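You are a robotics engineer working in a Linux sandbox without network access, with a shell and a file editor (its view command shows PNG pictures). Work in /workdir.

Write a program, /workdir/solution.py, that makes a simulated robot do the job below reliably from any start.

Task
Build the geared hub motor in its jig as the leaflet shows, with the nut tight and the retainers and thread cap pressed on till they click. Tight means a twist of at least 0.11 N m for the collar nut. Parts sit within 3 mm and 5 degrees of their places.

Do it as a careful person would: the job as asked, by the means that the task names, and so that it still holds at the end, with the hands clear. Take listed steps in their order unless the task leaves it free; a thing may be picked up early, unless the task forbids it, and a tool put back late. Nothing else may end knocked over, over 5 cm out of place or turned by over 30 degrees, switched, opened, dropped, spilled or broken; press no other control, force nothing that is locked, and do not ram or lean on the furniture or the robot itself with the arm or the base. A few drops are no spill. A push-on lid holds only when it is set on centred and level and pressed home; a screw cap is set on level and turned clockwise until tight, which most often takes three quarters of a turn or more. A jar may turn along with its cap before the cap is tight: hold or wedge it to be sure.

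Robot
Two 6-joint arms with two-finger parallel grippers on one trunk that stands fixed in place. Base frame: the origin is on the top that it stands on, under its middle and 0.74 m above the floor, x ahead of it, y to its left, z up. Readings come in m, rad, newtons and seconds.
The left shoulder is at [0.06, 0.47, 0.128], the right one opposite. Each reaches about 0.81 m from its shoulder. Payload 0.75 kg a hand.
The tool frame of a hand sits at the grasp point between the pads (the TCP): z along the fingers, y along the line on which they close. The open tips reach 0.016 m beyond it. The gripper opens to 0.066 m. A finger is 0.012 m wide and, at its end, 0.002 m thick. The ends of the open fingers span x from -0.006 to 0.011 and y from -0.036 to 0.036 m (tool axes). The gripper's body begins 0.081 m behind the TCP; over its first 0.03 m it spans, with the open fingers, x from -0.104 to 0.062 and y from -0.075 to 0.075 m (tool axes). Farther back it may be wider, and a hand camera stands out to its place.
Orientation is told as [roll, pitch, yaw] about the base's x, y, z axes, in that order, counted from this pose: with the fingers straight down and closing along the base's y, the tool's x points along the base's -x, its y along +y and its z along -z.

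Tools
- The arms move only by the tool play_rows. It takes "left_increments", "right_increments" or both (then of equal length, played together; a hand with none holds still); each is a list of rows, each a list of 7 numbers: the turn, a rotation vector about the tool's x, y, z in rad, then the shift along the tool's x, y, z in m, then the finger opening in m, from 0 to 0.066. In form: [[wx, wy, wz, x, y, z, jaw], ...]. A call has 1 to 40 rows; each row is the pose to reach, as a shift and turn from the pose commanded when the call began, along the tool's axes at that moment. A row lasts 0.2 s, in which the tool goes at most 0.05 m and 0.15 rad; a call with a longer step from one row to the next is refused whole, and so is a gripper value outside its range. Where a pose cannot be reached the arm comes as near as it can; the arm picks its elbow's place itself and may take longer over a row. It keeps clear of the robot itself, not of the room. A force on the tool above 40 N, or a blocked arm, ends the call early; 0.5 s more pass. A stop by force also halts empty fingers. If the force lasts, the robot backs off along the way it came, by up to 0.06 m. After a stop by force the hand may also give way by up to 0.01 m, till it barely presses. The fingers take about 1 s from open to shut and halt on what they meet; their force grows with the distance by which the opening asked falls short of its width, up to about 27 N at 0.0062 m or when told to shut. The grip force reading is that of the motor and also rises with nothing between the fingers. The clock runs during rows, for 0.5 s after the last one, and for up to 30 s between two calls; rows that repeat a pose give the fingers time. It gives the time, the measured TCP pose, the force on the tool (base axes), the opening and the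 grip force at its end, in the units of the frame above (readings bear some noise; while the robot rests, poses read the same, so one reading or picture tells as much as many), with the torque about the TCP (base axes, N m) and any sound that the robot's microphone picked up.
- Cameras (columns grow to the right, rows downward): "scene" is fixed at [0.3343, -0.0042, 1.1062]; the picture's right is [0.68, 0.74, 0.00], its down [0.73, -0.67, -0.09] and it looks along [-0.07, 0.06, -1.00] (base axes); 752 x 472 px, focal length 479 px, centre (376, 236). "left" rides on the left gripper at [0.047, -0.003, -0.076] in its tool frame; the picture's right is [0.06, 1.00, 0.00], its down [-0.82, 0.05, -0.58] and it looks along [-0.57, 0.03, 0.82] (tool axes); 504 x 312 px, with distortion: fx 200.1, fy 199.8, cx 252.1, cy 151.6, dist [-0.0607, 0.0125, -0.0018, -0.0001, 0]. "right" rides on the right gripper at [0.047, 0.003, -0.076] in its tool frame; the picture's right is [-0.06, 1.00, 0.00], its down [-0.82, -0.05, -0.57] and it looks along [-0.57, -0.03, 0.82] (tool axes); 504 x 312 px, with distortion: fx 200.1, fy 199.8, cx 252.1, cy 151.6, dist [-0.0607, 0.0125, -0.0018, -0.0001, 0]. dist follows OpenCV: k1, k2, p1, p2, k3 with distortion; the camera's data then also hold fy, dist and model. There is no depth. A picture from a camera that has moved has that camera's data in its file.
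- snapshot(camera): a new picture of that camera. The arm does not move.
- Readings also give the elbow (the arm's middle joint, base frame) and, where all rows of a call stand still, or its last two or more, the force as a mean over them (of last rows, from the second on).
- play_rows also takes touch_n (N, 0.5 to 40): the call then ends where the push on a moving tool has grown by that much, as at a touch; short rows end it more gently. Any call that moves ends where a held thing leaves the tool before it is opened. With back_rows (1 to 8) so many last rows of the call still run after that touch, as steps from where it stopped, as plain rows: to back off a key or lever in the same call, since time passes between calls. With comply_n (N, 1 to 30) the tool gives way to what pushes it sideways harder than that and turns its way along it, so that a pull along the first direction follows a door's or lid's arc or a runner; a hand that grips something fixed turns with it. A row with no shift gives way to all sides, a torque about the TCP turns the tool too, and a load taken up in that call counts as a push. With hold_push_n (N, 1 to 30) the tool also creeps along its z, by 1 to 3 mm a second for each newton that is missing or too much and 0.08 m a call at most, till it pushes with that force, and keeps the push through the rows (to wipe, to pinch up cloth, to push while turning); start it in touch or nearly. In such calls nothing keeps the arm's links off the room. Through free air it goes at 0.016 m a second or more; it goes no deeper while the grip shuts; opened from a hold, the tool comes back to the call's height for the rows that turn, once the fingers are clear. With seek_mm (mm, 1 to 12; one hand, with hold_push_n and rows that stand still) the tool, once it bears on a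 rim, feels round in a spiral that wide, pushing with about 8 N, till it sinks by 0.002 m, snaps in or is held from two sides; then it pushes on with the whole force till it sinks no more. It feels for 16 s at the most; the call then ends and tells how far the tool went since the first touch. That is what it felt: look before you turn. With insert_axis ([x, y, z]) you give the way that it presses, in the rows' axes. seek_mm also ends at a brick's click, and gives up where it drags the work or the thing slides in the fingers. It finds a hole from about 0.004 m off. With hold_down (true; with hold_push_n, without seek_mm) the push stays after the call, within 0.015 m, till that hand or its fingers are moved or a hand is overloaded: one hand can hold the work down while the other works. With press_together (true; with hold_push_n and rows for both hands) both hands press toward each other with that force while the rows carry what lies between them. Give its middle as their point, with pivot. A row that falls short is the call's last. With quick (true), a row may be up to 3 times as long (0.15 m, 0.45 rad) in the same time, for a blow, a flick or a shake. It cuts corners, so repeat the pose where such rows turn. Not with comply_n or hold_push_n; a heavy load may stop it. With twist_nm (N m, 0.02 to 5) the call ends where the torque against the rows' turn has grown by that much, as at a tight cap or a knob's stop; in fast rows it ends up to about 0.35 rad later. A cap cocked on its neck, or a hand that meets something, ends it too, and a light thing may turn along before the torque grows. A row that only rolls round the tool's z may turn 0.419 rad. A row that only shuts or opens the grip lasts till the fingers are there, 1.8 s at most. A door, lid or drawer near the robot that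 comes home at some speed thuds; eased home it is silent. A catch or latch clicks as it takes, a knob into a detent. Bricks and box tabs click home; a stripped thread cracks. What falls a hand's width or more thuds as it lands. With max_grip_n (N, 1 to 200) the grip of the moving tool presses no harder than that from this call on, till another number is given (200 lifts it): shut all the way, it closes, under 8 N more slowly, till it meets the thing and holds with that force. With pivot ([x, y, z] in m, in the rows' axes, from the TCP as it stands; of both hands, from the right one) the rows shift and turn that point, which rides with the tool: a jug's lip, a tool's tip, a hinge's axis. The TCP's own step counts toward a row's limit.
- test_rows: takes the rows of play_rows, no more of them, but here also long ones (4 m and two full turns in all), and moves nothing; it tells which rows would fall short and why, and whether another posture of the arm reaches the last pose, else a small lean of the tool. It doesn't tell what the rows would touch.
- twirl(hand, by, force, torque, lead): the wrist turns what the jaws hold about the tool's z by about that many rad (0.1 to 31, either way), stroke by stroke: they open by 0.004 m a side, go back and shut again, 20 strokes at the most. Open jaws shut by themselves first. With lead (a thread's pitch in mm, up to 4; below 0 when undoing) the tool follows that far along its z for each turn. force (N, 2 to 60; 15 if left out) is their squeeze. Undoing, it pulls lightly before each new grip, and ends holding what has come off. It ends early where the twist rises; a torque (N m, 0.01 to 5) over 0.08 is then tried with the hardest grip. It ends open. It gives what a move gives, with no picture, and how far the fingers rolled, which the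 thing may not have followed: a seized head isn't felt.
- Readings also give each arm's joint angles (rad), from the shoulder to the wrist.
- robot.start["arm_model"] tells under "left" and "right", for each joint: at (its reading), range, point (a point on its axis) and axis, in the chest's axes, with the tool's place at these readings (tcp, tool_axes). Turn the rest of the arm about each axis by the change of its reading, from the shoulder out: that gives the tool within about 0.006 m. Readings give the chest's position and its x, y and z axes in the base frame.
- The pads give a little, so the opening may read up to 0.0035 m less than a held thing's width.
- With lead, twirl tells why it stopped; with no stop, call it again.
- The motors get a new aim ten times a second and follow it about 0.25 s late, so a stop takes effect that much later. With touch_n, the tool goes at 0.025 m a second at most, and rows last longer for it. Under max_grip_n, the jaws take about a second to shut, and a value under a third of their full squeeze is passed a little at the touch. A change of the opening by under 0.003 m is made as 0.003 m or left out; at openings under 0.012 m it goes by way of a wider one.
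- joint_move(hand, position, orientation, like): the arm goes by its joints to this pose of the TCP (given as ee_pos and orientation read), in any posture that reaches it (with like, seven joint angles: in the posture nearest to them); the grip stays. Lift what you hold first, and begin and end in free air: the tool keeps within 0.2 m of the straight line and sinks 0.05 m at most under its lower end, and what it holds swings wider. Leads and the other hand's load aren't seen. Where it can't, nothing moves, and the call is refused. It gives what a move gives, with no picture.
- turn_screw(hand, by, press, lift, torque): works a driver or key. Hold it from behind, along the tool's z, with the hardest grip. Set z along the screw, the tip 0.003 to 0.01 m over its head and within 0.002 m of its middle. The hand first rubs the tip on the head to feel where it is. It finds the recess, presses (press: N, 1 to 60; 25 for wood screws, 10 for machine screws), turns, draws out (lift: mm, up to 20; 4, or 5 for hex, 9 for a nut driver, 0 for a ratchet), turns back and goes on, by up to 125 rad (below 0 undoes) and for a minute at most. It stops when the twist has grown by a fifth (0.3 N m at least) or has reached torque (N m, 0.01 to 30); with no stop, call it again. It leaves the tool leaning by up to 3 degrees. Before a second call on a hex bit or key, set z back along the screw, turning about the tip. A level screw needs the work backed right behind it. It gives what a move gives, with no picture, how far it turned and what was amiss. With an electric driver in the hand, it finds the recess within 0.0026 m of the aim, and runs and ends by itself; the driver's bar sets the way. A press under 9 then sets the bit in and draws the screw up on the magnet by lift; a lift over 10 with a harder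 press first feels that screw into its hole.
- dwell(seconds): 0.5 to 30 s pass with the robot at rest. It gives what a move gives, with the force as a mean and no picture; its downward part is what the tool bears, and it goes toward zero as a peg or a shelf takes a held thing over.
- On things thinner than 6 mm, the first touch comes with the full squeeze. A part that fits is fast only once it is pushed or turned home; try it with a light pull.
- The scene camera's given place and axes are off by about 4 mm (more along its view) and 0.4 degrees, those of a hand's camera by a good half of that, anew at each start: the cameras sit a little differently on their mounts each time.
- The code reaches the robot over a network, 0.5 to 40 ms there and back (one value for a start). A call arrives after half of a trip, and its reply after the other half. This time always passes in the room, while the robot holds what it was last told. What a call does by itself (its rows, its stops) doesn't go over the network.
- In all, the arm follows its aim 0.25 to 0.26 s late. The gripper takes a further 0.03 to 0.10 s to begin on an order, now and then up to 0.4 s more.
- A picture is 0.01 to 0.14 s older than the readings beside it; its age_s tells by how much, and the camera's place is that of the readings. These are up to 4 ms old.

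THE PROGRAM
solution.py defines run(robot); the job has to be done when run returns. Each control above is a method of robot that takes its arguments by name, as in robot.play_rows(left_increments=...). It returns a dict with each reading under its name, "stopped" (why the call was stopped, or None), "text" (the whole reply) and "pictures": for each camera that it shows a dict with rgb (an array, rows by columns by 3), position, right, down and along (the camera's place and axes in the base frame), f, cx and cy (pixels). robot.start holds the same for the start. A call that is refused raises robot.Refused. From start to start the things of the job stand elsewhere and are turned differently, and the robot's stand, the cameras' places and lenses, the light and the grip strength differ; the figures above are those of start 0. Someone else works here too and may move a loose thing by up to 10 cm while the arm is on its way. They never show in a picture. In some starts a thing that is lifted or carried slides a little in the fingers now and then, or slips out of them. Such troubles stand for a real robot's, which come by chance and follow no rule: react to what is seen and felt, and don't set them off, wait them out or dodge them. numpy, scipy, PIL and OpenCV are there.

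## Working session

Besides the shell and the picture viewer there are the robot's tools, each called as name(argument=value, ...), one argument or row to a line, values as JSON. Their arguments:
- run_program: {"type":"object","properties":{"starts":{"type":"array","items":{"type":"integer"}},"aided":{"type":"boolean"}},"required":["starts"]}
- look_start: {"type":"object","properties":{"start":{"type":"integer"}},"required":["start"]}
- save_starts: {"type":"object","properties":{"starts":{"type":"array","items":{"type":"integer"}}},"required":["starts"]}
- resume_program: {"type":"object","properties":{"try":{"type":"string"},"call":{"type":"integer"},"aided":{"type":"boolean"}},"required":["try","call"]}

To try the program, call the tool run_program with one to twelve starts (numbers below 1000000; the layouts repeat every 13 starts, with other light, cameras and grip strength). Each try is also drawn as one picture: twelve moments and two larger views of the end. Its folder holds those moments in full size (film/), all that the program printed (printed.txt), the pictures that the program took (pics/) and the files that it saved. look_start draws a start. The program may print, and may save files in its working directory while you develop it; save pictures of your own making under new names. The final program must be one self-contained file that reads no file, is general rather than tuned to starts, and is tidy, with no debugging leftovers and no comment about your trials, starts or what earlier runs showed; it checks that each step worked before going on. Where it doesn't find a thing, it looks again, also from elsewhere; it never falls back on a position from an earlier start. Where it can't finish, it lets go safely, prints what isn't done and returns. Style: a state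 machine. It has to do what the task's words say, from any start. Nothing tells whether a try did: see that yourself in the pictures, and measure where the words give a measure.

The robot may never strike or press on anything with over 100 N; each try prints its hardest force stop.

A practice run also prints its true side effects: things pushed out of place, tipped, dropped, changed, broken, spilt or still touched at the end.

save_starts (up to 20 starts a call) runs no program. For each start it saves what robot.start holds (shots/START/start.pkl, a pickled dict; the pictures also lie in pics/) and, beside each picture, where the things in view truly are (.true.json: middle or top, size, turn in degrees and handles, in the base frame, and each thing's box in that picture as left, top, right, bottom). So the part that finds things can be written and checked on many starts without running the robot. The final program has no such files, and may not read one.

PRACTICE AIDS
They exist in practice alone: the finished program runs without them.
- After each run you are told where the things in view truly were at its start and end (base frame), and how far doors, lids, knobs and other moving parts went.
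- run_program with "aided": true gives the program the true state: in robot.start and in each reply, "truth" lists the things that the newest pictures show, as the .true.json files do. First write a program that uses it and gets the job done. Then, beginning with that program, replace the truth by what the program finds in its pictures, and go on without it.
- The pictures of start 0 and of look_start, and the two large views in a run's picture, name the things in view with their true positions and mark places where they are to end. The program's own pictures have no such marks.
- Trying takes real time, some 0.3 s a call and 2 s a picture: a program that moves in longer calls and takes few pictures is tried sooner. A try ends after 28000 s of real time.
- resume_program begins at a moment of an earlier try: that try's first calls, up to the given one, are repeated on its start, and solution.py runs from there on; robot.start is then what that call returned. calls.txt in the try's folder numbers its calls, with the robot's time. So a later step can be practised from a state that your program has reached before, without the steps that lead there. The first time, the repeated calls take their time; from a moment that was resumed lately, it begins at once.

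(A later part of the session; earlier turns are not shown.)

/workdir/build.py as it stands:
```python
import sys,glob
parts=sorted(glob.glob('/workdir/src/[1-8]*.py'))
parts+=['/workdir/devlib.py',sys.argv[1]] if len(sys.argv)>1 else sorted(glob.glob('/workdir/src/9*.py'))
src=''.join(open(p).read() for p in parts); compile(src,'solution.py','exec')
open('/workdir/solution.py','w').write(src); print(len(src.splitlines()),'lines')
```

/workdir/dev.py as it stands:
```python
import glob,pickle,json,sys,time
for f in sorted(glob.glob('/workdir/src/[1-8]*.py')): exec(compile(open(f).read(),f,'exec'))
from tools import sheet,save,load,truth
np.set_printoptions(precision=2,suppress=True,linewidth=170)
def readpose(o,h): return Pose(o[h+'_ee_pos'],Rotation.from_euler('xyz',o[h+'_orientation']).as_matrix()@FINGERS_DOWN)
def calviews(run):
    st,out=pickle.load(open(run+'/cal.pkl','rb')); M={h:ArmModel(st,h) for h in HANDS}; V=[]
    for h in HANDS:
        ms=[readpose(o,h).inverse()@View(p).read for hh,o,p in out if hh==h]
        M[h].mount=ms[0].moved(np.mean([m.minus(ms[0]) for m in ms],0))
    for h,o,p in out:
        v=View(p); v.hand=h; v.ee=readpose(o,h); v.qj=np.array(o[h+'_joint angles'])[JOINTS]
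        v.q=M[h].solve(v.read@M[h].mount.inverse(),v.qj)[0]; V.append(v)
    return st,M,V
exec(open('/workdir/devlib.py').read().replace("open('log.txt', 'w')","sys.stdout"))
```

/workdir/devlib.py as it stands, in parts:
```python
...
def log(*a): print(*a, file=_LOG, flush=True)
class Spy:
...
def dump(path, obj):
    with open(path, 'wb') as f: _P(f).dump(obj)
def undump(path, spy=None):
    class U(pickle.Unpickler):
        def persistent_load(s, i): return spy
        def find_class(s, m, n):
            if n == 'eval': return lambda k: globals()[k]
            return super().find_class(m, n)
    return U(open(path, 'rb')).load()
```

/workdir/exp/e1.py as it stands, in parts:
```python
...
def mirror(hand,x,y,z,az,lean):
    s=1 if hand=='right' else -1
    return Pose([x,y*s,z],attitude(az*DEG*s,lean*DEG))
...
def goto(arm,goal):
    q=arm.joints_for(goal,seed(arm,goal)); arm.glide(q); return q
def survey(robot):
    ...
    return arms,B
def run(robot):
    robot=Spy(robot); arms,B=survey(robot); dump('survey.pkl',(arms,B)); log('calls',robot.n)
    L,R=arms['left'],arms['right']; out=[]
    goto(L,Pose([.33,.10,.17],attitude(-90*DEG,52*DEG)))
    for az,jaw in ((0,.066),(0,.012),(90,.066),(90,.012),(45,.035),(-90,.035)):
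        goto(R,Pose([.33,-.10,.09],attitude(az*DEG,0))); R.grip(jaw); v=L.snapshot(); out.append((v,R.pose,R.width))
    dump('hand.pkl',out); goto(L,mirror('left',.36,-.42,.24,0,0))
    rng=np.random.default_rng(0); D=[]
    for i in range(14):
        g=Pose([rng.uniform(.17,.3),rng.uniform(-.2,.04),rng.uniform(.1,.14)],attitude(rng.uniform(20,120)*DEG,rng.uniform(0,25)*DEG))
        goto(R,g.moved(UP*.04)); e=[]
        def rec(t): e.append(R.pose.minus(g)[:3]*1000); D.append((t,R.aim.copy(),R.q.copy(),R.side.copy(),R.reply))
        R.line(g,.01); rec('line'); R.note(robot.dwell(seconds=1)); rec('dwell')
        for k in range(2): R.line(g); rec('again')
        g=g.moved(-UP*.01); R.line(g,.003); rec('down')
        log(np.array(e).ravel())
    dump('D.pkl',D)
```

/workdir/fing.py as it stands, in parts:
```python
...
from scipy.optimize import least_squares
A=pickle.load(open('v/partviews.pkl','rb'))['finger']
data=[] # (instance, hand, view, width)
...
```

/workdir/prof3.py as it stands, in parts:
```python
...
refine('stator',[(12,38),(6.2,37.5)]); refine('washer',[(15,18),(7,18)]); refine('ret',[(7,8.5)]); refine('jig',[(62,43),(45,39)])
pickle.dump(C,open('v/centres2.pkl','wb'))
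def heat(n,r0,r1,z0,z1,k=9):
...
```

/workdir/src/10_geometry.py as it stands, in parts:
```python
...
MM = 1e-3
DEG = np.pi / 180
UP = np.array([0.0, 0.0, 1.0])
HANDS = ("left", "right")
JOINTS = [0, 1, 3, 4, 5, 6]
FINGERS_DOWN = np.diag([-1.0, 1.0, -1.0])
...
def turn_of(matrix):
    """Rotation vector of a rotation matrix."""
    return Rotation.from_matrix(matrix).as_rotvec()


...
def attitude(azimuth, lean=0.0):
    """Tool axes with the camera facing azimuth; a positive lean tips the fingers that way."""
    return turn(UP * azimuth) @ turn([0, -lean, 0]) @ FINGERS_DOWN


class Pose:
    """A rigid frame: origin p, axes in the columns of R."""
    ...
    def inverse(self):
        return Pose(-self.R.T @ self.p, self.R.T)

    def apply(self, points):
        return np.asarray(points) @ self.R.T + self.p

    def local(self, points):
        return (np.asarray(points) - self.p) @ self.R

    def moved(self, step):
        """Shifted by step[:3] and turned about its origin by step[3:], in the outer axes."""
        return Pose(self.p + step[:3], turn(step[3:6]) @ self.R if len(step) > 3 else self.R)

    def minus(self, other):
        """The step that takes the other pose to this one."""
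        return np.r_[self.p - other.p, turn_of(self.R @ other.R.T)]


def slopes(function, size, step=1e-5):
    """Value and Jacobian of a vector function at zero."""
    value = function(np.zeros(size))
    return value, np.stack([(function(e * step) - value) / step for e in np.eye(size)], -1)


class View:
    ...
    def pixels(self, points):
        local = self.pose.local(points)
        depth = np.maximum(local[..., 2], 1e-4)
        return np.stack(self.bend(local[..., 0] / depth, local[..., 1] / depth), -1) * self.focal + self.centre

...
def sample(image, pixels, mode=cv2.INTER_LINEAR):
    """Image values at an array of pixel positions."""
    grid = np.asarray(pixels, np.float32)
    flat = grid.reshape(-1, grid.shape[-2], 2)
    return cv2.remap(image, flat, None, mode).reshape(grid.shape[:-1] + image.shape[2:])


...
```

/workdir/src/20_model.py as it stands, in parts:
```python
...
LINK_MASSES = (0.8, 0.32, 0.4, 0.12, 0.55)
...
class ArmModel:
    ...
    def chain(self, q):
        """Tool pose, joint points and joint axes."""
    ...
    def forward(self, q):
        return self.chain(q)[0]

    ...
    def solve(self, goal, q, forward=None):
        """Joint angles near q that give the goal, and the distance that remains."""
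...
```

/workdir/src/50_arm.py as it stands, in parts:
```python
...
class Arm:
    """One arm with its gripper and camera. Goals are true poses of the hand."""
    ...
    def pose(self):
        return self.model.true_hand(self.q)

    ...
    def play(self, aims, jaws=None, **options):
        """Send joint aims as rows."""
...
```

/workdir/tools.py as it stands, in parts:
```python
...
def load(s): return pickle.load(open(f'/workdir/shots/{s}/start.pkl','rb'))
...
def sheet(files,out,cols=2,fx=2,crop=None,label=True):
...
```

```bash
cd /workdir && cp runs/009_start0/survey.pkl v/survey0.pkl && python - <<'EOF'
s=open('exp/e1.py').read()
open('exp/common.py','w').write(s[:s.index('def run(')])
EOF
sed -i "s#\['/workdir/devlib.py',sys.argv\[1\]\]#['/workdir/devlib.py','/workdir/exp/common.py',sys.argv[1]]#" build.py
cat > exp/e2.py <<'EOF'
def run(robot):
    robot=Spy(robot); R=Arm(robot,'right'); L=Arm(robot,'left'); goto(L,mirror('left',.36,-.42,.24,0,0))
    goto(R,Pose([.22,-.05,.14],attitude(70*DEG,0)))
    a0=R.aim.copy(); j0=np.array(R.reply['right_joint angles'])[JOINTS]; q0=R.q.copy()
    def step(j,d):
        a=R.aim.copy(); a[j]+=d*1e-3; R.play([a]); log(j,'aim',(R.aim-a0)*1000,'j',(np.array(R.reply['right_joint angles'])[JOINTS]-j0)*1000,'q',(R.q-q0)*1000,R.reply['time_s'])
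    for i in range(4): step(0,0)
    for j in (0,3,4,5,1,2):
        u=3 if j not in(1,2) else 6
        for d in (1,1,1,1,-1,-1,-1,-1,-1,-1,1,1): step(j,d*u)
EOF
python build.py exp/e2.py
```

```text
627 lines
```

run_program(
  starts=[0],
)

```text
start 0: the program ran to its end; ended at 60 s after 78 calls; force stops 0; side effects: none; picture: runs/010_start0/film.png
truly, at the start (base frame, m): drive cover middle [0.31, -0.119, 0.009], turned 90.0 degrees; sealed bearing middle [0.157, -0.111, 0.005], turned 121.0 degrees; long axle middle [0.065, -0.235, 0.101], turned 90.0 degrees; planet carrier middle [0.295, -0.278, 0.019], turned 61.0 degrees; planet gear middle [0.158, -0.186, 0.006], turned 77.0 degrees; planet gear middle [0.198, -0.254, 0.006], turned 71.0 degrees; planet gear middle [0.101, -0.345, 0.006], turned 58.0 degrees; rotor bell middle [0.065, -0.15, 0.034], turned 90.0 degrees; small stator middle [0.3, 0.19, 0.019], turned 85.0 degrees; hub shell middle [0.013, 0.153, 0.046], turned 70.0 degrees; top cover middle [0.309, 0.307, 0.008], turned 93.0 degrees; sealed bearing middle [0.178, 0.17, 0.005], turned 122.0 degrees; dust seal middle [0.206, 0.344, 0.005], turned 107.0 degrees; brass spacer middle [0.208, 0.233, 0.007], turned 60.0 degrees; thick washer middle [0.2, 0.425, 0.016], turned 90.0 degrees; gear retainer middle [0.272, 0.124, 0.005], turned 80.0 degrees
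truly, at the end (base frame, m): drive cover middle [0.31, -0.119, 0.009], turned 90.0 degrees; sealed bearing middle [0.157, -0.111, 0.005], turned 121.0 degrees; long axle middle [0.065, -0.235, 0.101], turned 90.0 degrees; planet carrier middle [0.295, -0.278, 0.019], turned 61.0 degrees; planet gear middle [0.158, -0.186, 0.006], turned 77.0 degrees; planet gear middle [0.198, -0.254, 0.006], turned 71.0 degrees; planet gear middle [0.101, -0.345, 0.006], turned 58.0 degrees; rotor bell middle [0.065, -0.15, 0.034], turned 90.0 degrees; small stator middle [0.3, 0.19, 0.019], turned 85.0 degrees; hub shell middle [0.013, 0.153, 0.046], turned 70.0 degrees; top cover middle [0.309, 0.307, 0.008], turned 93.0 degrees; sealed bearing middle [0.178, 0.17, 0.005], turned 122.0 degrees; dust seal middle [0.206, 0.344, 0.005], turned 107.0 degrees; brass spacer middle [0.208, 0.233, 0.007], turned 60.0 degrees; thick washer middle [0.2, 0.425, 0.016], turned 90.0 degrees; gear retainer middle [0.272, 0.124, 0.005], turned 80.0 degrees
```

```bash
cd /workdir && cat runs/010_start0/log.txt
```

```text
0 aim [0. 0. 0. 0. 0. 0.] j [ 0. -1.  0. -1.  0.  0.] q [ 0.16 -0.21  0.32 -1.01 -0.12  0.33] 5.6
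0 aim [0. 0. 0. 0. 0. 0.] j [ 0. -1.  0. -1.  0.  0.] q [ 0.16 -0.21  0.32 -1.01 -0.12  0.33] 6.3
0 aim [0. 0. 0. 0. 0. 0.] j [ 0. -1.  0. -1.  0.  0.] q [ 0.16 -0.21  0.32 -1.01 -0.12  0.33] 7.0
0 aim [0. 0. 0. 0. 0. 0.] j [ 0. -1.  0. -1.  0.  0.] q [ 0.16 -0.21  0.32 -1.01 -0.12  0.33] 7.8
0 aim [3. 0. 0. 0. 0. 0.] j [ 1. -1.  0. -1. -2.  0.] q [ 2.09  0.02 -0.03 -2.01 -0.01  1.42] 8.5
0 aim [6. 0. 0. 0. 0. 0.] j [ 6. -1.  0. -3. -2.  0.] q [ 6.99 -0.42  0.3  -3.06  0.08 -0.5 ] 9.2
0 aim [9. 0. 0. 0. 0. 0.] j [ 6. -1.  2. -3. -5. -4.] q [ 7.09 -1.7   2.57 -3.06 -4.92 -3.37] 9.9
0 aim [12.  0.  0.  0.  0.  0.] j [ 8. -1.  2. -3. -5. -4.] q [ 9.49 -1.54  2.67 -3.05 -5.17 -2.97] 10.6
0 aim [9. 0. 0. 0. 0. 0.] j [ 8. -1.  2. -3. -5. -4.] q [ 9.56 -1.22  2.18 -3.05 -5.   -2.9 ] 11.4
0 aim [6. 0. 0. 0. 0. 0.] j [ 6. -1.  2. -3. -7. -7.] q [ 8.47 -1.57  4.06 -4.14 -6.58 -7.79] 12.1
0 aim [3. 0. 0. 0. 0. 0.] j [ 6. -1.  2. -3. -8. -6.] q [  7.75  -2.33   5.19  -3.04 -10.93  -6.69] 12.8
0 aim [0. 0. 0. 0. 0. 0.] j [ 1. -1.  4. -3. -8. -6.] q [ 2.67 -2.2   3.98 -3.05 -8.85 -6.77] 13.5
0 aim [-3.  0.  0.  0.  0.  0.] j [ 0. -1.  6. -3. -8. -7.] q [  0.82  -2.69   6.09  -3.05 -10.46  -6.62] 14.2
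0 aim [-6.  0.  0.  0.  0.  0.] j [ 0. -1.  6. -3. -5. -4.] q [ 0.1  -3.41  6.21 -3.09 -4.85 -3.36] 15.0
0 aim [-3.  0.  0.  0.  0.  0.] j [ 0. -1.  6. -3. -8. -4.] q [ 0.05 -4.3   7.55 -3.04 -9.29 -3.39] 15.7
0 aim [0. 0. 0. 0. 0. 0.] j [-2. -1.  6. -3. -8. -4.] q [-1.02 -3.02  5.92 -1.02 -8.92 -4.82] 16.4
3 aim [0. 0. 0. 3. 0. 0.] j [-2. -1.  6. -3. -8. -4.] q [-1.02 -3.02  5.92 -1.02 -8.92 -4.82] 17.1
3 aim [0. 0. 0. 6. 0. 0.] j [ 1. -1.  6. -3. -8. -4.] q [  1.09  -2.75   7.55  -0.99 -10.82  -2.71] 17.9
3 aim [0. 0. 0. 9. 0. 0.] j [ 1. -1.  6.  2. -7. -4.] q [ 1.14 -2.66  6.74  2.03 -8.06 -3.2 ] 18.6
3 aim [ 0.  0.  0. 12.  0.  0.] j [ 1. -1.  6.  2. -7. -4.] q [ 1.35 -2.78  6.92  2.03 -8.12 -2.99] 19.3
3 aim [0. 0. 0. 9. 0. 0.] j [ 1. -1.  6.  2. -5. -4.] q [ 1.34 -2.49  6.5   2.01 -5.99 -3.  ] 20.0
3 aim [0. 0. 0. 6. 0. 0.] j [ 1. -1.  6.  2. -5. -4.] q [ 1.34 -2.49  6.5   2.01 -5.99 -3.  ] 20.7
3 aim [0. 0. 0. 3. 0. 0.] j [ 1. -1.  6.  2. -5. -4.] q [ 1.34 -2.49  6.5   2.01 -5.99 -3.  ] 21.5
3 aim [ 0.  0.  0. -0.  0.  0.] j [ 1. -1.  6. -1. -5. -4.] q [ 1.24 -2.66  6.76 -0.02 -6.11 -2.75] 22.2
3 aim [ 0.  0.  0. -3.  0.  0.] j [ 1. -1.  6. -1. -5. -4.] q [ 1.24 -2.66  6.76 -0.02 -6.11 -2.75] 22.9
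3 aim [ 0.  0.  0. -6.  0.  0.] j [ 0. -1.  6. -1. -5. -4.] q [ 0.82 -2.42  6.4  -0.03 -5.98 -3.16] 23.6
3 aim [ 0.  0.  0. -3.  0.  0.] j [ 0. -1.  6. -1. -5. -4.] q [ 0.82 -2.42  6.4  -0.03 -5.98 -3.16] 24.3
3 aim [ 0.  0.  0. -0.  0.  0.] j [ 0. -1.  6. -1. -5. -4.] q [ 0.82 -2.42  6.4  -0.03 -5.98 -3.16] 25.1
4 aim [ 0.  0.  0. -0.  3.  0.] j [ 0. -1.  6. -1. -5. -4.] q [ 0.82 -2.42  6.4  -0.03 -5.98 -3.16] 25.8
4 aim [ 0.  0.  0. -0.  6.  0.] j [ 0. -1.  6. -1. -5. -4.] q [ 0.82 -2.42  6.4  -0.03 -5.98 -3.16] 26.5
4 aim [ 0.  0.  0. -0.  9.  0.] j [ 0. -1.  6. -1. -3. -4.] q [ 1.   -2.58  7.02 -0.08 -3.44 -3.98] 27.2
4 aim [ 0.  0.  0. -0. 12.  0.] j [ 0. -1.  6. -1. -3. -4.] q [ 1.   -2.58  7.02 -0.08 -3.44 -3.98] 27.9
4 aim [ 0.  0.  0. -0.  9.  0.] j [ 0. -1.  6. -1. -3. -4.] q [ 1.   -2.58  7.02 -0.08 -3.44 -3.98] 28.7
4 aim [ 0.  0.  0. -0.  6.  0.] j [ 0. -1.  6. -1. -2. -4.] q [ 0.9  -2.61  7.09 -0.11 -1.48 -4.07] 29.4
4 aim [ 0.  0.  0. -0.  3.  0.] j [ 0. -1.  6. -3. -2. -4.] q [ 1.24 -2.86  7.13 -3.13 -1.31 -2.23] 30.1
4 aim [ 0.  0.  0. -0.  0.  0.] j [ 0. -1.  6. -3. -2. -4.] q [ 1.24 -2.86  7.13 -3.13 -1.31 -2.23] 30.8
4 aim [ 0.  0.  0. -0. -3.  0.] j [ 0. -1.  6. -3. -8. -4.] q [  1.17  -4.19   9.41  -3.02 -11.26  -2.27] 31.6
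4 aim [ 0.  0.  0. -0. -6.  0.] j [ 0. -1.  6. -3. -8. -4.] q [  1.17  -4.19   9.41  -3.02 -11.26  -2.27] 32.3
4 aim [ 0.  0.  0. -0. -3.  0.] j [ 0. -1.  6. -3. -8. -4.] q [  1.17  -4.19   9.41  -3.02 -11.26  -2.27] 33.0
4 aim [ 0.  0.  0. -0.  0.  0.] j [  0.  -3.   6.  -3. -10.  -4.] q [  1.11  -4.44   8.09  -3.01 -10.69  -2.33] 33.7
5 aim [ 0.  0.  0. -0.  0.  3.] j [  0.  -3.   6.  -3. -10.  -4.] q [  1.11  -4.44   8.09  -3.01 -10.69  -2.33] 34.4
5 aim [ 0.  0.  0. -0.  0.  6.] j [  0.  -3.   6.  -3. -10.  -4.] q [  1.11  -4.44   8.09  -3.01 -10.69  -2.33] 35.2
5 aim [ 0.  0.  0. -0.  0.  9.] j [ 0. -3.  6. -3. -7.  5.] q [ 1.16 -4.96  8.91 -2.94 -7.95  5.69] 35.9
5 aim [ 0.  0.  0. -0.  0. 12.] j [ 0. -3.  6. -3. -5.  5.] q [ 0.54 -3.3   6.05 -2.96 -4.75  5.06] 36.6
5 aim [ 0.  0.  0. -0.  0.  9.] j [ 0. -3.  6. -3. -5.  5.] q [ 0.54 -3.3   6.05 -2.96 -4.75  5.06] 37.3
5 aim [ 0.  0.  0. -0.  0.  6.] j [ 0. -3.  6. -3. -5.  5.] q [ 0.54 -3.3   6.05 -2.96 -4.75  5.06] 38.0
5 aim [ 0.  0.  0. -0.  0.  3.] j [ 0. -3.  6. -3. -5. -2.] q [-0.02 -3.11  5.75 -1.04 -4.66 -2.83] 38.8
5 aim [ 0.  0.  0. -0.  0.  0.] j [ 0. -3.  6. -3. -5. -2.] q [-0.02 -3.17  5.51 -1.04 -4.36 -2.83] 39.5
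5 aim [ 0.  0.  0. -0.  0. -3.] j [ 0. -3.  6. -3. -5. -2.] q [-0.02 -3.17  5.51 -1.04 -4.36 -2.83] 40.2
5 aim [ 0.  0.  0. -0.  0. -6.] j [ 0. -3.  6. -5. -5. -4.] q [ 0.57 -3.25  5.64 -5.12 -4.47 -3.53] 40.9
5 aim [ 0.  0.  0. -0.  0. -3.] j [ 0. -3.  6. -5. -5. -4.] q [ 0.58 -3.25  5.65 -5.14 -4.48 -4.53] 41.6
5 aim [ 0.  0.  0. -0.  0.  0.] j [ 0. -3.  6. -5. -5. -4.] q [ 0.79 -3.37  5.83 -5.13 -4.54 -4.32] 42.4
1 aim [ 0.  6.  0. -0.  0.  0.] j [ 0. -3.  6. -1. -7. -4.] q [ 1.08 -3.77  6.75 -2.05 -7.01 -3.55] 43.1
1 aim [ 0. 12.  0. -0.  0.  0.] j [  0.  -3.   6.  -1. -10.  -4.] q [  1.32  -3.72   6.98  -2.   -10.3   -3.3 ] 43.8
1 aim [ 0. 18.  0. -0.  0.  0.] j [  0.  -3.   7.  -1. -10.  -4.] q [  1.19  -3.28   6.31  -2.   -10.07  -3.43] 44.5
1 aim [ 0. 24.  0. -0.  0.  0.] j [  0.   0.   7.  -1. -10.  -4.] q [  0.97  -0.29   7.2   -1.02 -10.92  -2.83] 45.2
1 aim [ 0. 18.  0. -0.  0.  0.] j [  0.   0.   7.  -1. -10.  -4.] q [ 1.04  0.31  6.29 -1.06 -8.62 -3.76] 46.0
1 aim [ 0. 12.  0. -0.  0.  0.] j [ 0.  0.  7. -1. -7. -4.] q [ 0.95  0.22  6.12 -1.09 -6.36 -3.85] 46.8
1 aim [ 0.  6.  0. -0.  0.  0.] j [ 0.  0.  7. -1. -7. -4.] q [ 1.07 -0.22  6.79 -1.09 -6.59 -3.72] 47.5
1 aim [ 0.  0.  0. -0.  0.  0.] j [ 0.  0.  6. -5. -5. -4.] q [ 0.76 -0.06  6.23 -3.17 -4.22 -4.69] 48.2
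1 aim [ 0. -6.  0. -0.  0.  0.] j [ 0. -5.  6. -5. -7. -4.] q [ 0.45 -6.14  7.64 -3.05 -7.55 -5.  ] 49.0
1 aim [  0. -12.   0.  -0.   0.   0.] j [  0. -12.   6.  -5.  -7.  -4.] q [  0.19 -12.57   7.89  -2.94  -8.38  -5.27] 49.7
1 aim [ 0. -6.  0. -0.  0.  0.] j [  0. -12.   7.  -5. -10.  -4.] q [  1.05 -11.37   6.41  -4.96  -9.12  -4.05] 50.4
1 aim [ 0.  0.  0. -0.  0.  0.] j [  0. -12.   7.  -5. -10.  -4.] q [  1.18 -11.75   7.33  -4.96  -9.66  -3.92] 51.1
2 aim [ 0.  0.  6. -0.  0.  0.] j [  0. -12.  11.  -5. -10.  -4.] q [  0.1  -11.85  10.87  -2.98 -10.08  -5.35] 51.8
2 aim [ 0.  0. 12. -0.  0.  0.] j [  0. -12.  16.  -5. -10.  -4.] q [  0.44 -12.03  16.26  -3.05 -10.29  -5.  ] 52.6
2 aim [ 0.  0. 18. -0.  0.  0.] j [  0. -12.  23.  -5. -10.  -4.] q [  0.12 -11.45  22.93  -3.18  -9.54  -5.3 ] 53.3
2 aim [ 0.  0. 24. -0.  0.  0.] j [  0. -12.  30.  -5. -10.  -4.] q [  0.99 -11.52  30.29  -3.27  -9.82  -4.4 ] 54.0
2 aim [ 0.  0. 18. -0.  0.  0.] j [  0. -12.  30.  -5.  -8.  -4.] q [  0.92 -11.16  29.76  -3.29  -8.65  -4.48] 54.7
2 aim [ 0.  0. 12. -0.  0.  0.] j [  0. -12.  30.  -3.  -7.  -4.] q [  1.12 -10.99  29.54  -3.31  -6.6   -4.29] 55.5
2 aim [ 0.  0.  6. -0.  0.  0.] j [  0. -12.  18.  -3.  -5.  -4.] q [  0.71 -12.34  19.17  -3.14  -6.88  -4.73] 56.2
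2 aim [ 0.  0.  0. -0.  0.  0.] j [  0. -12.  16.  -3.  -5.  -4.] q [  0.86 -12.03  17.    -3.13  -5.02  -4.58] 56.9
2 aim [ 0.  0. -6. -0.  0.  0.] j [  0. -12.  11.  -3.  -5.  -4.] q [  0.62 -12.08  10.57  -3.03  -5.54  -4.85] 57.6
2 aim [  0.   0. -12.  -0.   0.   0.] j [  0. -12.  -1.  -3.  -5.  -4.] q [  0.5  -11.92   0.14  -2.86  -6.27  -5.99] 58.3
2 aim [ 0.  0. -6. -0.  0.  0.] j [  0. -12.  -1.  -3.  -5.  -4.] q [  0.58 -11.66  -0.6   -2.86  -5.8   -5.91] 59.0
2 aim [ 0.  0.  0. -0.  0.  0.] j [  0. -12.   0.  -3.  -7.  -4.] q [  0.58 -11.42   0.39  -2.86  -7.03  -5.91] 59.8
```

```bash
cd /workdir && cat > exp/e3.py <<'EOF'
def run(robot):
    robot=Spy(robot); R=Arm(robot,'right'); L=Arm(robot,'left'); goto(L,mirror('left',.36,-.42,.24,0,0)); D=[]
    for u,n,rep in ((4,1,0),(4,4,0),(4,1,3),(12,1,0),(1.5,1,0)):
        goto(R,Pose([.24,-.09,.2],attitude(70*DEG,0)))
        d=np.array([1,1,1,1,-1,1.])*1e-3
        R.play([R.aim+d*15,R.aim+d*30])
        for i in range(24 if u<10 else 10):
            R.play([R.aim+d*u*(k+1)/n for k in range(n)]+[R.aim+d*u]*rep); D.append(((u,n,rep),R.aim.copy(),R.q.copy(),R.reply))
    dump('D.pkl',(D,R.model))
EOF
python build.py exp/e3.py
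```

```text
626 lines
```

run_program(
  starts=[0],
)

```text
start 0: the program ran to its end; ended at 120 s after 117 calls; force stops 0; side effects: none; picture: runs/011_start0/film.png
truly, at the start (base frame, m): drive cover middle [0.31, -0.119, 0.009], turned 90.0 degrees; sealed bearing middle [0.157, -0.111, 0.005], turned 121.0 degrees; long axle middle [0.065, -0.235, 0.101], turned 90.0 degrees; planet carrier middle [0.295, -0.278, 0.019], turned 61.0 degrees; planet gear middle [0.158, -0.186, 0.006], turned 77.0 degrees; planet gear middle [0.198, -0.254, 0.006], turned 71.0 degrees; planet gear middle [0.101, -0.345, 0.006], turned 58.0 degrees; rotor bell middle [0.065, -0.15, 0.034], turned 90.0 degrees; small stator middle [0.3, 0.19, 0.019], turned 85.0 degrees; hub shell middle [0.013, 0.153, 0.046], turned 70.0 degrees; top cover middle [0.309, 0.307, 0.008], turned 93.0 degrees; sealed bearing middle [0.178, 0.17, 0.005], turned 122.0 degrees; dust seal middle [0.206, 0.344, 0.005], turned 107.0 degrees; brass spacer middle [0.208, 0.233, 0.007], turned 60.0 degrees; thick washer middle [0.2, 0.425, 0.016], turned 90.0 degrees; gear retainer middle [0.272, 0.124, 0.005], turned 80.0 degrees
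truly, at the end (base frame, m): drive cover middle [0.31, -0.119, 0.009], turned 90.0 degrees; sealed bearing middle [0.157, -0.111, 0.005], turned 121.0 degrees; long axle middle [0.065, -0.235, 0.101], turned 90.0 degrees; planet carrier middle [0.295, -0.278, 0.019], turned 61.0 degrees; planet gear middle [0.158, -0.186, 0.006], turned 77.0 degrees; planet gear middle [0.198, -0.254, 0.006], turned 71.0 degrees; planet gear middle [0.101, -0.345, 0.006], turned 58.0 degrees; rotor bell middle [0.065, -0.15, 0.034], turned 90.0 degrees; small stator middle [0.3, 0.19, 0.019], turned 85.0 degrees; hub shell middle [0.013, 0.153, 0.046], turned 70.0 degrees; top cover middle [0.309, 0.307, 0.008], turned 93.0 degrees; sealed bearing middle [0.178, 0.17, 0.005], turned 122.0 degrees; dust seal middle [0.206, 0.344, 0.005], turned 107.0 degrees; brass spacer middle [0.208, 0.233, 0.007], turned 60.0 degrees; thick washer middle [0.2, 0.425, 0.016], turned 90.0 degrees; gear retainer middle [0.272, 0.124, 0.005], turned 80.0 degrees
```

```bash
cd /workdir && python - <<'EOF'
from dev import *
D,m=undump('runs/011_start0/D.pkl')
for k in dict.fromkeys(d[0] for d in D):
    E=np.array([(d[1]-d[2])*1000 for d in D if d[0]==k]); J=np.array([(d[1]-np.array(d[3]['right_joint angles'])[JOINTS])*1000 for d in D if d[0]==k])
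    C=np.array([m.forward(d[1]).minus(m.forward(d[2]))*1000 for d in D if d[0]==k])
    print(k,'mean',E.mean(0),'sd',E.std(0),'jsd',J.std(0),'cart sd',C.std(0))
    if k in((4,1,0),(1.5,1,0)): print(np.c_[E,J,C-C.mean(0)].round(1))
EOF
```

```text
(4, 1, 0) mean [ 0.65 12.03  2.09  8.39  0.25  0.3 ] sd [1.19 2.25 2.96 1.93 2.67 2.62] jsd [1.47 2.08 2.72 2.07 2.61 2.96] cart sd [0.52 0.45 0.66 2.07 1.77 2.59]
[[-0.7 12.6  2.1  8.7  1.3 -1.6 -1.  13.8  1.1 10.   3.1 -2.4  0.6  0.1 -0.4 -0.7  1.6  1.3]
 [ 0.2 14.9  0.4  6.9  1.4  1.9 -0.  14.8  1.1  8.  -0.9  1.6  0.7  0.5 -0.8 -2.2  0.1 -1.1]
 [ 1.1 15.3 -1.8  6.1  1.1  2.2  2.  14.8  0.1  7.   1.1  3.6  0.7  1.1 -0.4 -0.6 -1.6 -0.5]
 [ 2.7  9.6  4.4  5.4 -2.6  4.2  4.  10.8  4.1  4.  -1.9  5.6 -0.2  0.4  0.2  1.9 -3.5 -1. ]
 [-1.9 14.7  1.1  9.1  0.8  1.9 -2.  14.8  1.1  8.   1.1  2.6  1.1  0.2 -0.9 -1.5  1.9 -3.7]
 [ 2.  12.   3.8  8.  -0.9 -2.6  2.  12.8  3.1  7.  -0.9 -2.4 -0.5  0.3 -0.6 -0.   0.2  4.8]
 [ 0.5 11.4  5.6  7.  -3.3 -0.7 -0.  11.8  6.1  6.  -2.9 -1.4  0.3 -0.1 -0.9  0.4 -1.2  1.2]
 [ 2.2 10.4  5.4  5.  -3.   0.8  3.  10.8  4.1  6.  -3.9  2.6 -0.  -0.  -0.4  0.5 -3.5  1.7]
 [-0.2 14.3 -1.5  9.7  4.2  1.1  1.  14.8 -1.9  8.   4.1  1.6  0.2  0.3  0.1 -1.8  2.4 -1.2]
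 [ 1.1 14.5  0.8  7.7  1.5  5.   2.  14.8  0.1  7.   2.1  5.6  0.   0.2 -0.7 -2.8  0.3 -3.8]
 [ 0.8 11.   2.2  6.2  1.3 -1.5  1.  11.8  1.1  6.   2.1 -3.4  0.2 -0.3  0.4 -0.6 -1.8  2.5]
 [-1.9 11.1 -0.9  9.8  1.8 -3.8 -1.  10.8 -0.9 10.   1.1 -4.4  0.9  0.2  1.3  3.2  0.6  1.5]
 [ 2.8  9.2  0.7  6.6  1.1 -0.1  3.   9.8  2.1  7.   1.1 -0.4 -0.5  0.3  1.6  2.6 -2.8  3. ]
 [ 0.3 12.8 -1.6 10.2  4.1 -1.   1.  11.8 -0.9 11.   4.1  0.6 -0.2  0.2  0.8 -0.2  2.   0.9]
 [ 0.2 12.7  0.1  9.   1.6  1.6 -1.  12.8  1.1 10.   0.1  2.6  0.1  0.1  0.3 -0.2  0.4 -1.9]
 [ 0.8 11.7  1.9  8.1 -0.2 -4.   2.  12.8  0.1  8.   1.1 -2.4  0.  -0.   0.2  1.2 -0.6  4.3]
 [ 1.2 13.1  1.8  6.6 -0.2 -2.5  2.  11.8  4.1  7.  -0.9 -1.4  0.1 -0.1 -0.4 -0.7 -1.6  3.5]
 [ 0.2 13.8 -1.4  9.2  4.5 -0.6 -1.  13.8 -2.9 11.   5.1 -1.4 -0.  -0.1  0.4 -2.2  1.4  0.3]
 [ 0.7 15.8 -1.7  9.   3.9  2.9  1.  14.8  0.1  8.   3.1  2.6 -0.1  0.  -0.4 -3.9  1.3 -2.6]
 [ 2.4 12.3  2.1  7.5  0.9  5.4  2.  13.8  0.1  7.   2.1  5.6 -0.7 -0.3 -0.  -2.2 -1.2 -3.5]
 [-0.2  9.2  4.9 10.9 -2.4 -3.9  1.   8.8  4.1 11.  -1.9 -4.4 -0.3 -0.5  0.5  3.4  1.2  2. ]
 [ 1.   8.5  8.6 11.6 -6.3 -0.3  1.   8.8  8.1 10.  -5.9 -0.4 -1.  -0.6 -0.2  3.8  1.2 -1.1]
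 [ 0.6  7.4  5.9 10.8 -2.   0.9  2.   7.8  5.1 10.  -0.9  1.6 -0.7 -0.8  1.   2.9  0.5 -2.2]
 [-0.2 10.3  7.3 12.2 -2.8  1.9 -0.  11.8  6.1 13.  -0.9  1.6 -0.8 -1.1 -0.5 -0.1  2.8 -4.4]]
(4, 4, 0) mean [ 1.07 12.37  0.91  8.46  0.33  2.22] sd [1.04 1.74 1.51 1.73 1.71 2.31] jsd [1.   1.82 1.51 1.51 1.55 2.18] cart sd [0.49 0.47 0.75 1.46 2.02 2.2 ]
(4, 1, 3) mean [ 0.79 12.28  0.63  8.9  -0.08  1.19] sd [1.37 2.97 3.61 2.34 3.29 2.7 ] jsd [1.47 3.11 3.46 2.34 2.91 2.48] cart sd [0.61 0.39 0.63 3.07 2.24 2.94]
(12, 1, 0) mean [-2.26 11.88  6.43 11.38 -6.31 -1.17] sd [1.55 1.53 2.11 2.14 1.62 3.12] jsd [1.8  1.91 2.11 2.66 1.22 3.16] cart sd [0.72 0.34 0.23 1.61 1.81 2.52]
(1.5, 1, 0) mean [-0.62  8.32  4.61 10.15 -2.5   0.77] sd [1.26 1.59 3.29 1.49 2.46 2.69] jsd [1.29 1.96 3.3  1.48 2.82 2.7 ] cart sd [0.42 0.55 0.71 1.49 1.8  2.31]
[[-0.2 10.   0.9  9.4  0.5  0.3 -0.3 11.1  0.7  9.7  0.6 -1.   0.1  0.5  0.4 -0.9 -0.1  1.5]
 [-1.  10.9  0.9 10.9  2.1 -0.5 -0.8 12.6 -0.8 11.2  4.1 -1.5  0.1  0.2 -0.  -2.6  2.2  1.3]
 [-0.3  7.6  1.8  7.8 -1.2  0.5  0.7  8.1  0.7  7.7  0.6  0.   0.5  0.3  1.1  1.4 -2.9  1.1]
 [-0.9  7.3  2.8  9.4 -2.4  0.8  0.2  8.6  2.2  9.2 -0.9  1.5  0.4  0.3  0.9  2.4 -1.7 -0. ]
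 [-1.5  8.9  3.5 10.8 -1.2  0.3 -1.3 10.1  3.7 10.7 -0.4  2.   0.3  0.   0.1 -0.3  1.  -0.2]
 [ 0.  10.1 -2.  11.5  1.5  3.1  0.2 11.6 -1.8 12.2  1.1  1.5 -0.2  1.   1.2  1.3  1.  -1.4]
 [ 1.3 11.6 -0.5 11.9  1.   3.4  1.7 13.1 -0.3 11.7  1.6  3.  -0.8  1.1  0.1 -0.8  2.3 -0.6]
 [-1.7  8.5 -0.2  8.6  1.1  1.9 -0.8  7.6  1.2  8.2  0.1  2.5  0.9  0.1  1.4  0.4 -1.8 -1.7]
 [ 0.3  9.4  1.3  8.2 -1.   3.   0.7  9.1  2.7  9.7 -1.4  4.   0.2  0.5  0.5 -0.2 -2.  -0.9]
 [-0.1  9.6  5.4  9.6 -3.6  2.5  0.2 10.6  4.2 11.2 -2.9  3.5 -0.   0.2 -0.8 -1.1 -0.1 -1.1]
 [-0.7  7.5  5.9 11.4 -5.5  2.9  0.7  8.1  5.7 12.7 -4.4  2.  -0.1  0.4 -0.1  2.7  0.2 -2.3]
 [-0.5  7.1  7.1 10.9 -4.8  2.3  0.2  7.6  7.2 10.2 -3.9  3.5 -0.3 -0.1 -0.2  1.2  0.2 -1.5]
 [-1.7  8.9  6.5 12.2 -2.5  3.2 -0.3  9.1  6.7 11.7 -2.4  3.  -0.1 -0.4 -0.8 -1.6  2.8 -3.7]
 [ 0.6  5.5  8.2  8.9 -3.6  4.9  1.2  5.6  8.2  8.2 -3.9  4.5 -0.6 -0.6  0.1 -0.5 -1.3 -2.9]
 [-0.   6.7  8.8 10.4 -4.8  5.3  0.7  7.1  7.7  9.7 -5.4  6.  -0.5 -0.5 -0.5 -0.4  0.3 -4.1]
 [ 0.8  7.3  5.7 10.  -4.8  3.3  1.2  8.6  4.2 11.2 -2.9  2.5 -0.5  0.3  0.1  1.8 -1.  -1.3]
 [-0.3 10.4  3.6  9.2 -0.  -2.3 -1.3 10.1  5.7 10.7 -1.4 -3.  -0.  -0.2 -0.6 -3.6  0.4  3.5]
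 [ 0.2  6.9  3.8  8.9 -2.2 -2.7  0.2  6.6  5.2  7.2 -2.9 -1.5 -0.1  0.   0.9  1.4 -1.9  4.2]
 [ 1.2  7.2  6.8  7.4 -5.1 -1.5 -0.3  8.1  6.7  8.7 -4.4 -2.  -0.3 -0.  -0.2  0.4 -3.2  4.1]
 [-0.2  8.6  8.7 11.8 -5.6 -3.1  0.2  9.6  8.2 10.2 -5.9 -2.5 -0.6 -0.2 -1.3 -0.5  1.9  3.7]
 [-4.6  8.2  8.5 13.2 -3.3 -5.3 -4.3  7.1  7.7 11.7 -3.4 -4.   0.7 -1.2 -1.  -1.4  3.8  1.4]
 [-2.   5.6  9.6  8.8 -4.6 -2.2 -2.8  5.6  9.2  8.2 -4.9 -2.5  0.4 -1.2 -0.3 -0.7 -1.3  1.3]
 [-1.6  6.9  6.6 10.4 -4.3 -1.7 -1.3  7.1  7.7  9.7 -6.4 -1.   0.2 -0.4  0.1  1.2 -0.4  1. ]
 [-2.2  9.2  7.  11.9 -5.5 -0.2 -0.8  8.6  9.2 11.2 -7.9 -1.5  0.3 -0.2 -1.   0.2  1.5 -1.3]]
```

```bash
cd /workdir && python - <<'EOF'
from dev import *
from scipy.optimize import least_squares
arms,B=undump('runs/009_start0/survey.pkl'); m=arms['right'].model; st=load(0); S=readpose(st,'right')
D=[d for d in undump('runs/009_start0/D.pkl') if d[0] in('line','down')]
D+=[(0,d[1],d[2],np.array([1,1,1,1,-1,1])) for d in undump('runs/011_start0/D.pkl')[0][::4]]
def res(x):
    X=S.moved(x[:6]*1e-3)@S.inverse(); out=[]
    for d in D:
        a=m.solve(X@m.forward(d[1]),d[1])[0]-d[3]*x[6:12]*1e-3-np.r_[0,x[12],x[13],0,x[14],0]*1e-3
        out.append(m.forward(a).minus(m.forward(d[2]))*1000/[.5,.5,.5,2,2,2])
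    return np.r_[np.concatenate(out),x/30]
r=least_squares(res,np.zeros(15),diff_step=None,x_scale=1,jac='3-point'); print(r.x,r.fun[:-15].reshape(-1,6).std(0)); print(turn_of(FINGERS_DOWN@S.R.T)*1000)
for s in range(13): st=load(s); print([st[h+k] for h in HANDS for k in('_ee_pos','_orientation')])
EOF
```

```text
[ 0.    0.    0.    0.    0.    0.    1.83  5.62  1.35  5.43  0.76  2.55  5.62  1.35 -0.76] [1.36 1.11 2.24 1.86 1.53 1.57]
[14.02 -9.96 -5.07]
[[0.3578, 0.2127, 0.226], [0.009, 0.014, -0.003], [0.3393, -0.0957, 0.225], [-0.014, 0.01, 0.005]]
[[0.2939, 0.1965, 0.3023], [0.012, 0.01, -0.002], [0.3389, -0.0972, 0.2251], [-0.012, 0.009, 0.005]]
[[0.3059, 0.177, 0.2597], [0.014, 0.01, -0.004], [0.3292, -0.1255, 0.2252], [-0.014, 0.012, 0.005]]
[[0.3159, 0.1574, 0.2256], [0.014, 0.009, -0.004], [0.3287, -0.1276, 0.2249], [-0.014, 0.011, 0.004]]
[[0.3331, 0.1154, 0.2459], [0.014, 0.011, -0.005], [0.3016, -0.1826, 0.2897], [-0.012, 0.01, 0.003]]
[[0.3477, 0.231, 0.2265], [0.01, 0.01, -0.004], [0.282, -0.0592, 0.2628], [-0.014, 0.009, 0.005]]
[[0.3392, 0.0957, 0.2252], [0.014, 0.011, -0.005], [0.3533, -0.2218, 0.2262], [-0.011, 0.011, 0.003]]
[[0.3541, 0.2207, 0.2255], [0.01, 0.012, -0.004], [0.3239, -0.1384, 0.2256], [-0.012, 0.009, 0.005]]
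[[0.3336, 0.2522, 0.2691], [0.01, 0.011, 0.0], [0.3364, -0.1049, 0.2252], [-0.014, 0.009, 0.003]]
[[0.3508, 0.0365, 0.2254], [0.01, 0.007, -0.005], [0.302, -0.2897, 0.3022], [-0.011, 0.011, 0.002]]
[[0.3319, 0.1178, 0.2558], [0.012, 0.012, -0.007], [0.3249, -0.1364, 0.2255], [-0.012, 0.011, 0.003]]
[[0.3153, 0.1579, 0.2254], [0.014, 0.01, -0.005], [0.3324, -0.1183, 0.2558], [-0.012, 0.007, 0.003]]
[[0.3172, 0.2728, 0.3134], [0.009, 0.01, -0.002], [0.2869, -0.0331, 0.2709], [-0.014, 0.007, 0.006]]
```

```bash
cd /workdir && python - <<'EOF'
from dev import *
arms,B=undump('runs/009_start0/survey.pkl'); m=arms['right'].model; st=load(0); S=readpose(st,'right')
D=[d for d in undump('runs/009_start0/D.pkl') if d[0] in('line','down')]
D+=[(0,d[1],d[2],np.array([1,1,1,1,-1,1])) for d in undump('runs/011_start0/D.pkl')[0][::4]]
def grav(q):
    tool, points, axes = m.chain(q)
    centres = np.vstack([(points[1:5] + points[2:6]) / 2, tool.apply([-0.012, 0, -0.09])]); w=-9.81*np.outer(LINK_MASSES, UP)
    return np.array([np.cross(centres - points[j], w)[max(j - 1,0):].sum(0) @ axes[j] for j in range(6)])
def res(x):
    X=S.moved(x[:6]*1e-3)@S.inverse(); out=[]
    for d in D:
        a=m.solve(X@m.forward(d[1]),d[1])[0]-d[3]*x[6:12]*1e-3+np.r_[0,x[12],x[13],0,x[14],0]*1e-3*grav(d[2])
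        out.append(m.forward(a).minus(m.forward(d[2]))*1000/[.5,.5,.5,2,2,2])
    return np.r_[np.concatenate(out),x/30]
x=np.zeros(15)
for i in range(3):
    r,J=slopes(lambda d:res(x+d),15,1.); x-=np.linalg.lstsq(J,r,rcond=None)[0]
print(x,np.sqrt(np.diag(np.linalg.inv(J.T@J))),r[:-15].reshape(-1,6).std(0),grav(D[0][2])); print(turn_of(FINGERS_DOWN@S.R.T)*1000)
EOF
```

```text
[  0.12   0.32   9.32  19.59 -13.38   0.71   1.86  10.52  21.31   3.09   2.36   2.19   2.32   8.23  12.53] [0.26 0.56 1.52 2.79 1.32 0.31 0.17 4.35 6.93 0.28 1.61 0.32 0.31 2.19 3.08] [1.1  0.98 1.77 1.34 1.4  1.51] [0.   4.27 3.12 0.18 0.16 0.  ]
[14.02 -9.96 -5.07]
```

```bash
cd /workdir
python - <<'EOF'
from dev import *
A=pickle.load(open('v/partviews.pkl','rb')); C=pickle.load(open('v/centres2.pkl','rb'))
print({k:np.round(v,4).tolist() for k,v in C.items()})
R=dict(cover=60,bearing=20,carrier=48,gear=22,ret=11,bell=55,stator=45,shell=80,top=60,seal=22,spacer=14,washer=22,nut=16,cap=13,jig=85)
H=dict(cover=9,bearing=5,carrier=15,gear=6,ret=5,bell=35,stator=19,shell=45,top=8,seal=4,spacer=7,washer=16,nut=6,cap=7,jig=30)
ims=[]
for k in R:
    for v in A[k][:4]:
        c=np.r_[C[k][:2],H[k]*MM]; u=v.pixels(c); r=R[k]*MM*200/v.pose.local(c)[2]*1.15
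        g=np.stack(np.meshgrid(np.linspace(-r,r,320),np.linspace(-r,r,320)),-1)+u
        ims.append(sample(v.rgb,g,cv2.INTER_CUBIC)[...,::-1].copy()); cv2.putText(ims[-1],k,(3,14),0,.5,(0,0,255))
sheet(ims[:24],'v/a.png',6,1); sheet(ims[24:],'v/b.png',6,1)
EOF
```

```text
{'cover': [0.3078, -0.1195], 'jig': [0.1695, 0.037], 'carrier': [0.2934, -0.2783], 'bell': [0.0631, -0.1512], 'gear': [0.1969, -0.254], 'bearing': [0.1551, -0.1114], 'stator': [0.3435, 0.103], 'top': [0.3425, 0.2807], 'seal': [0.0976, 0.2996], 'spacer': [0.1956, 0.1657], 'washer': [0.2428, 0.3742], 'cap': [0.2043, 0.4261], 'ret': [0.3223, -0.0934], 'shell': [0.0536, 0.1607]}Traceback (most recent call last):
  File "<stdin>", line 9, in <module>
KeyError: 'nut'
```

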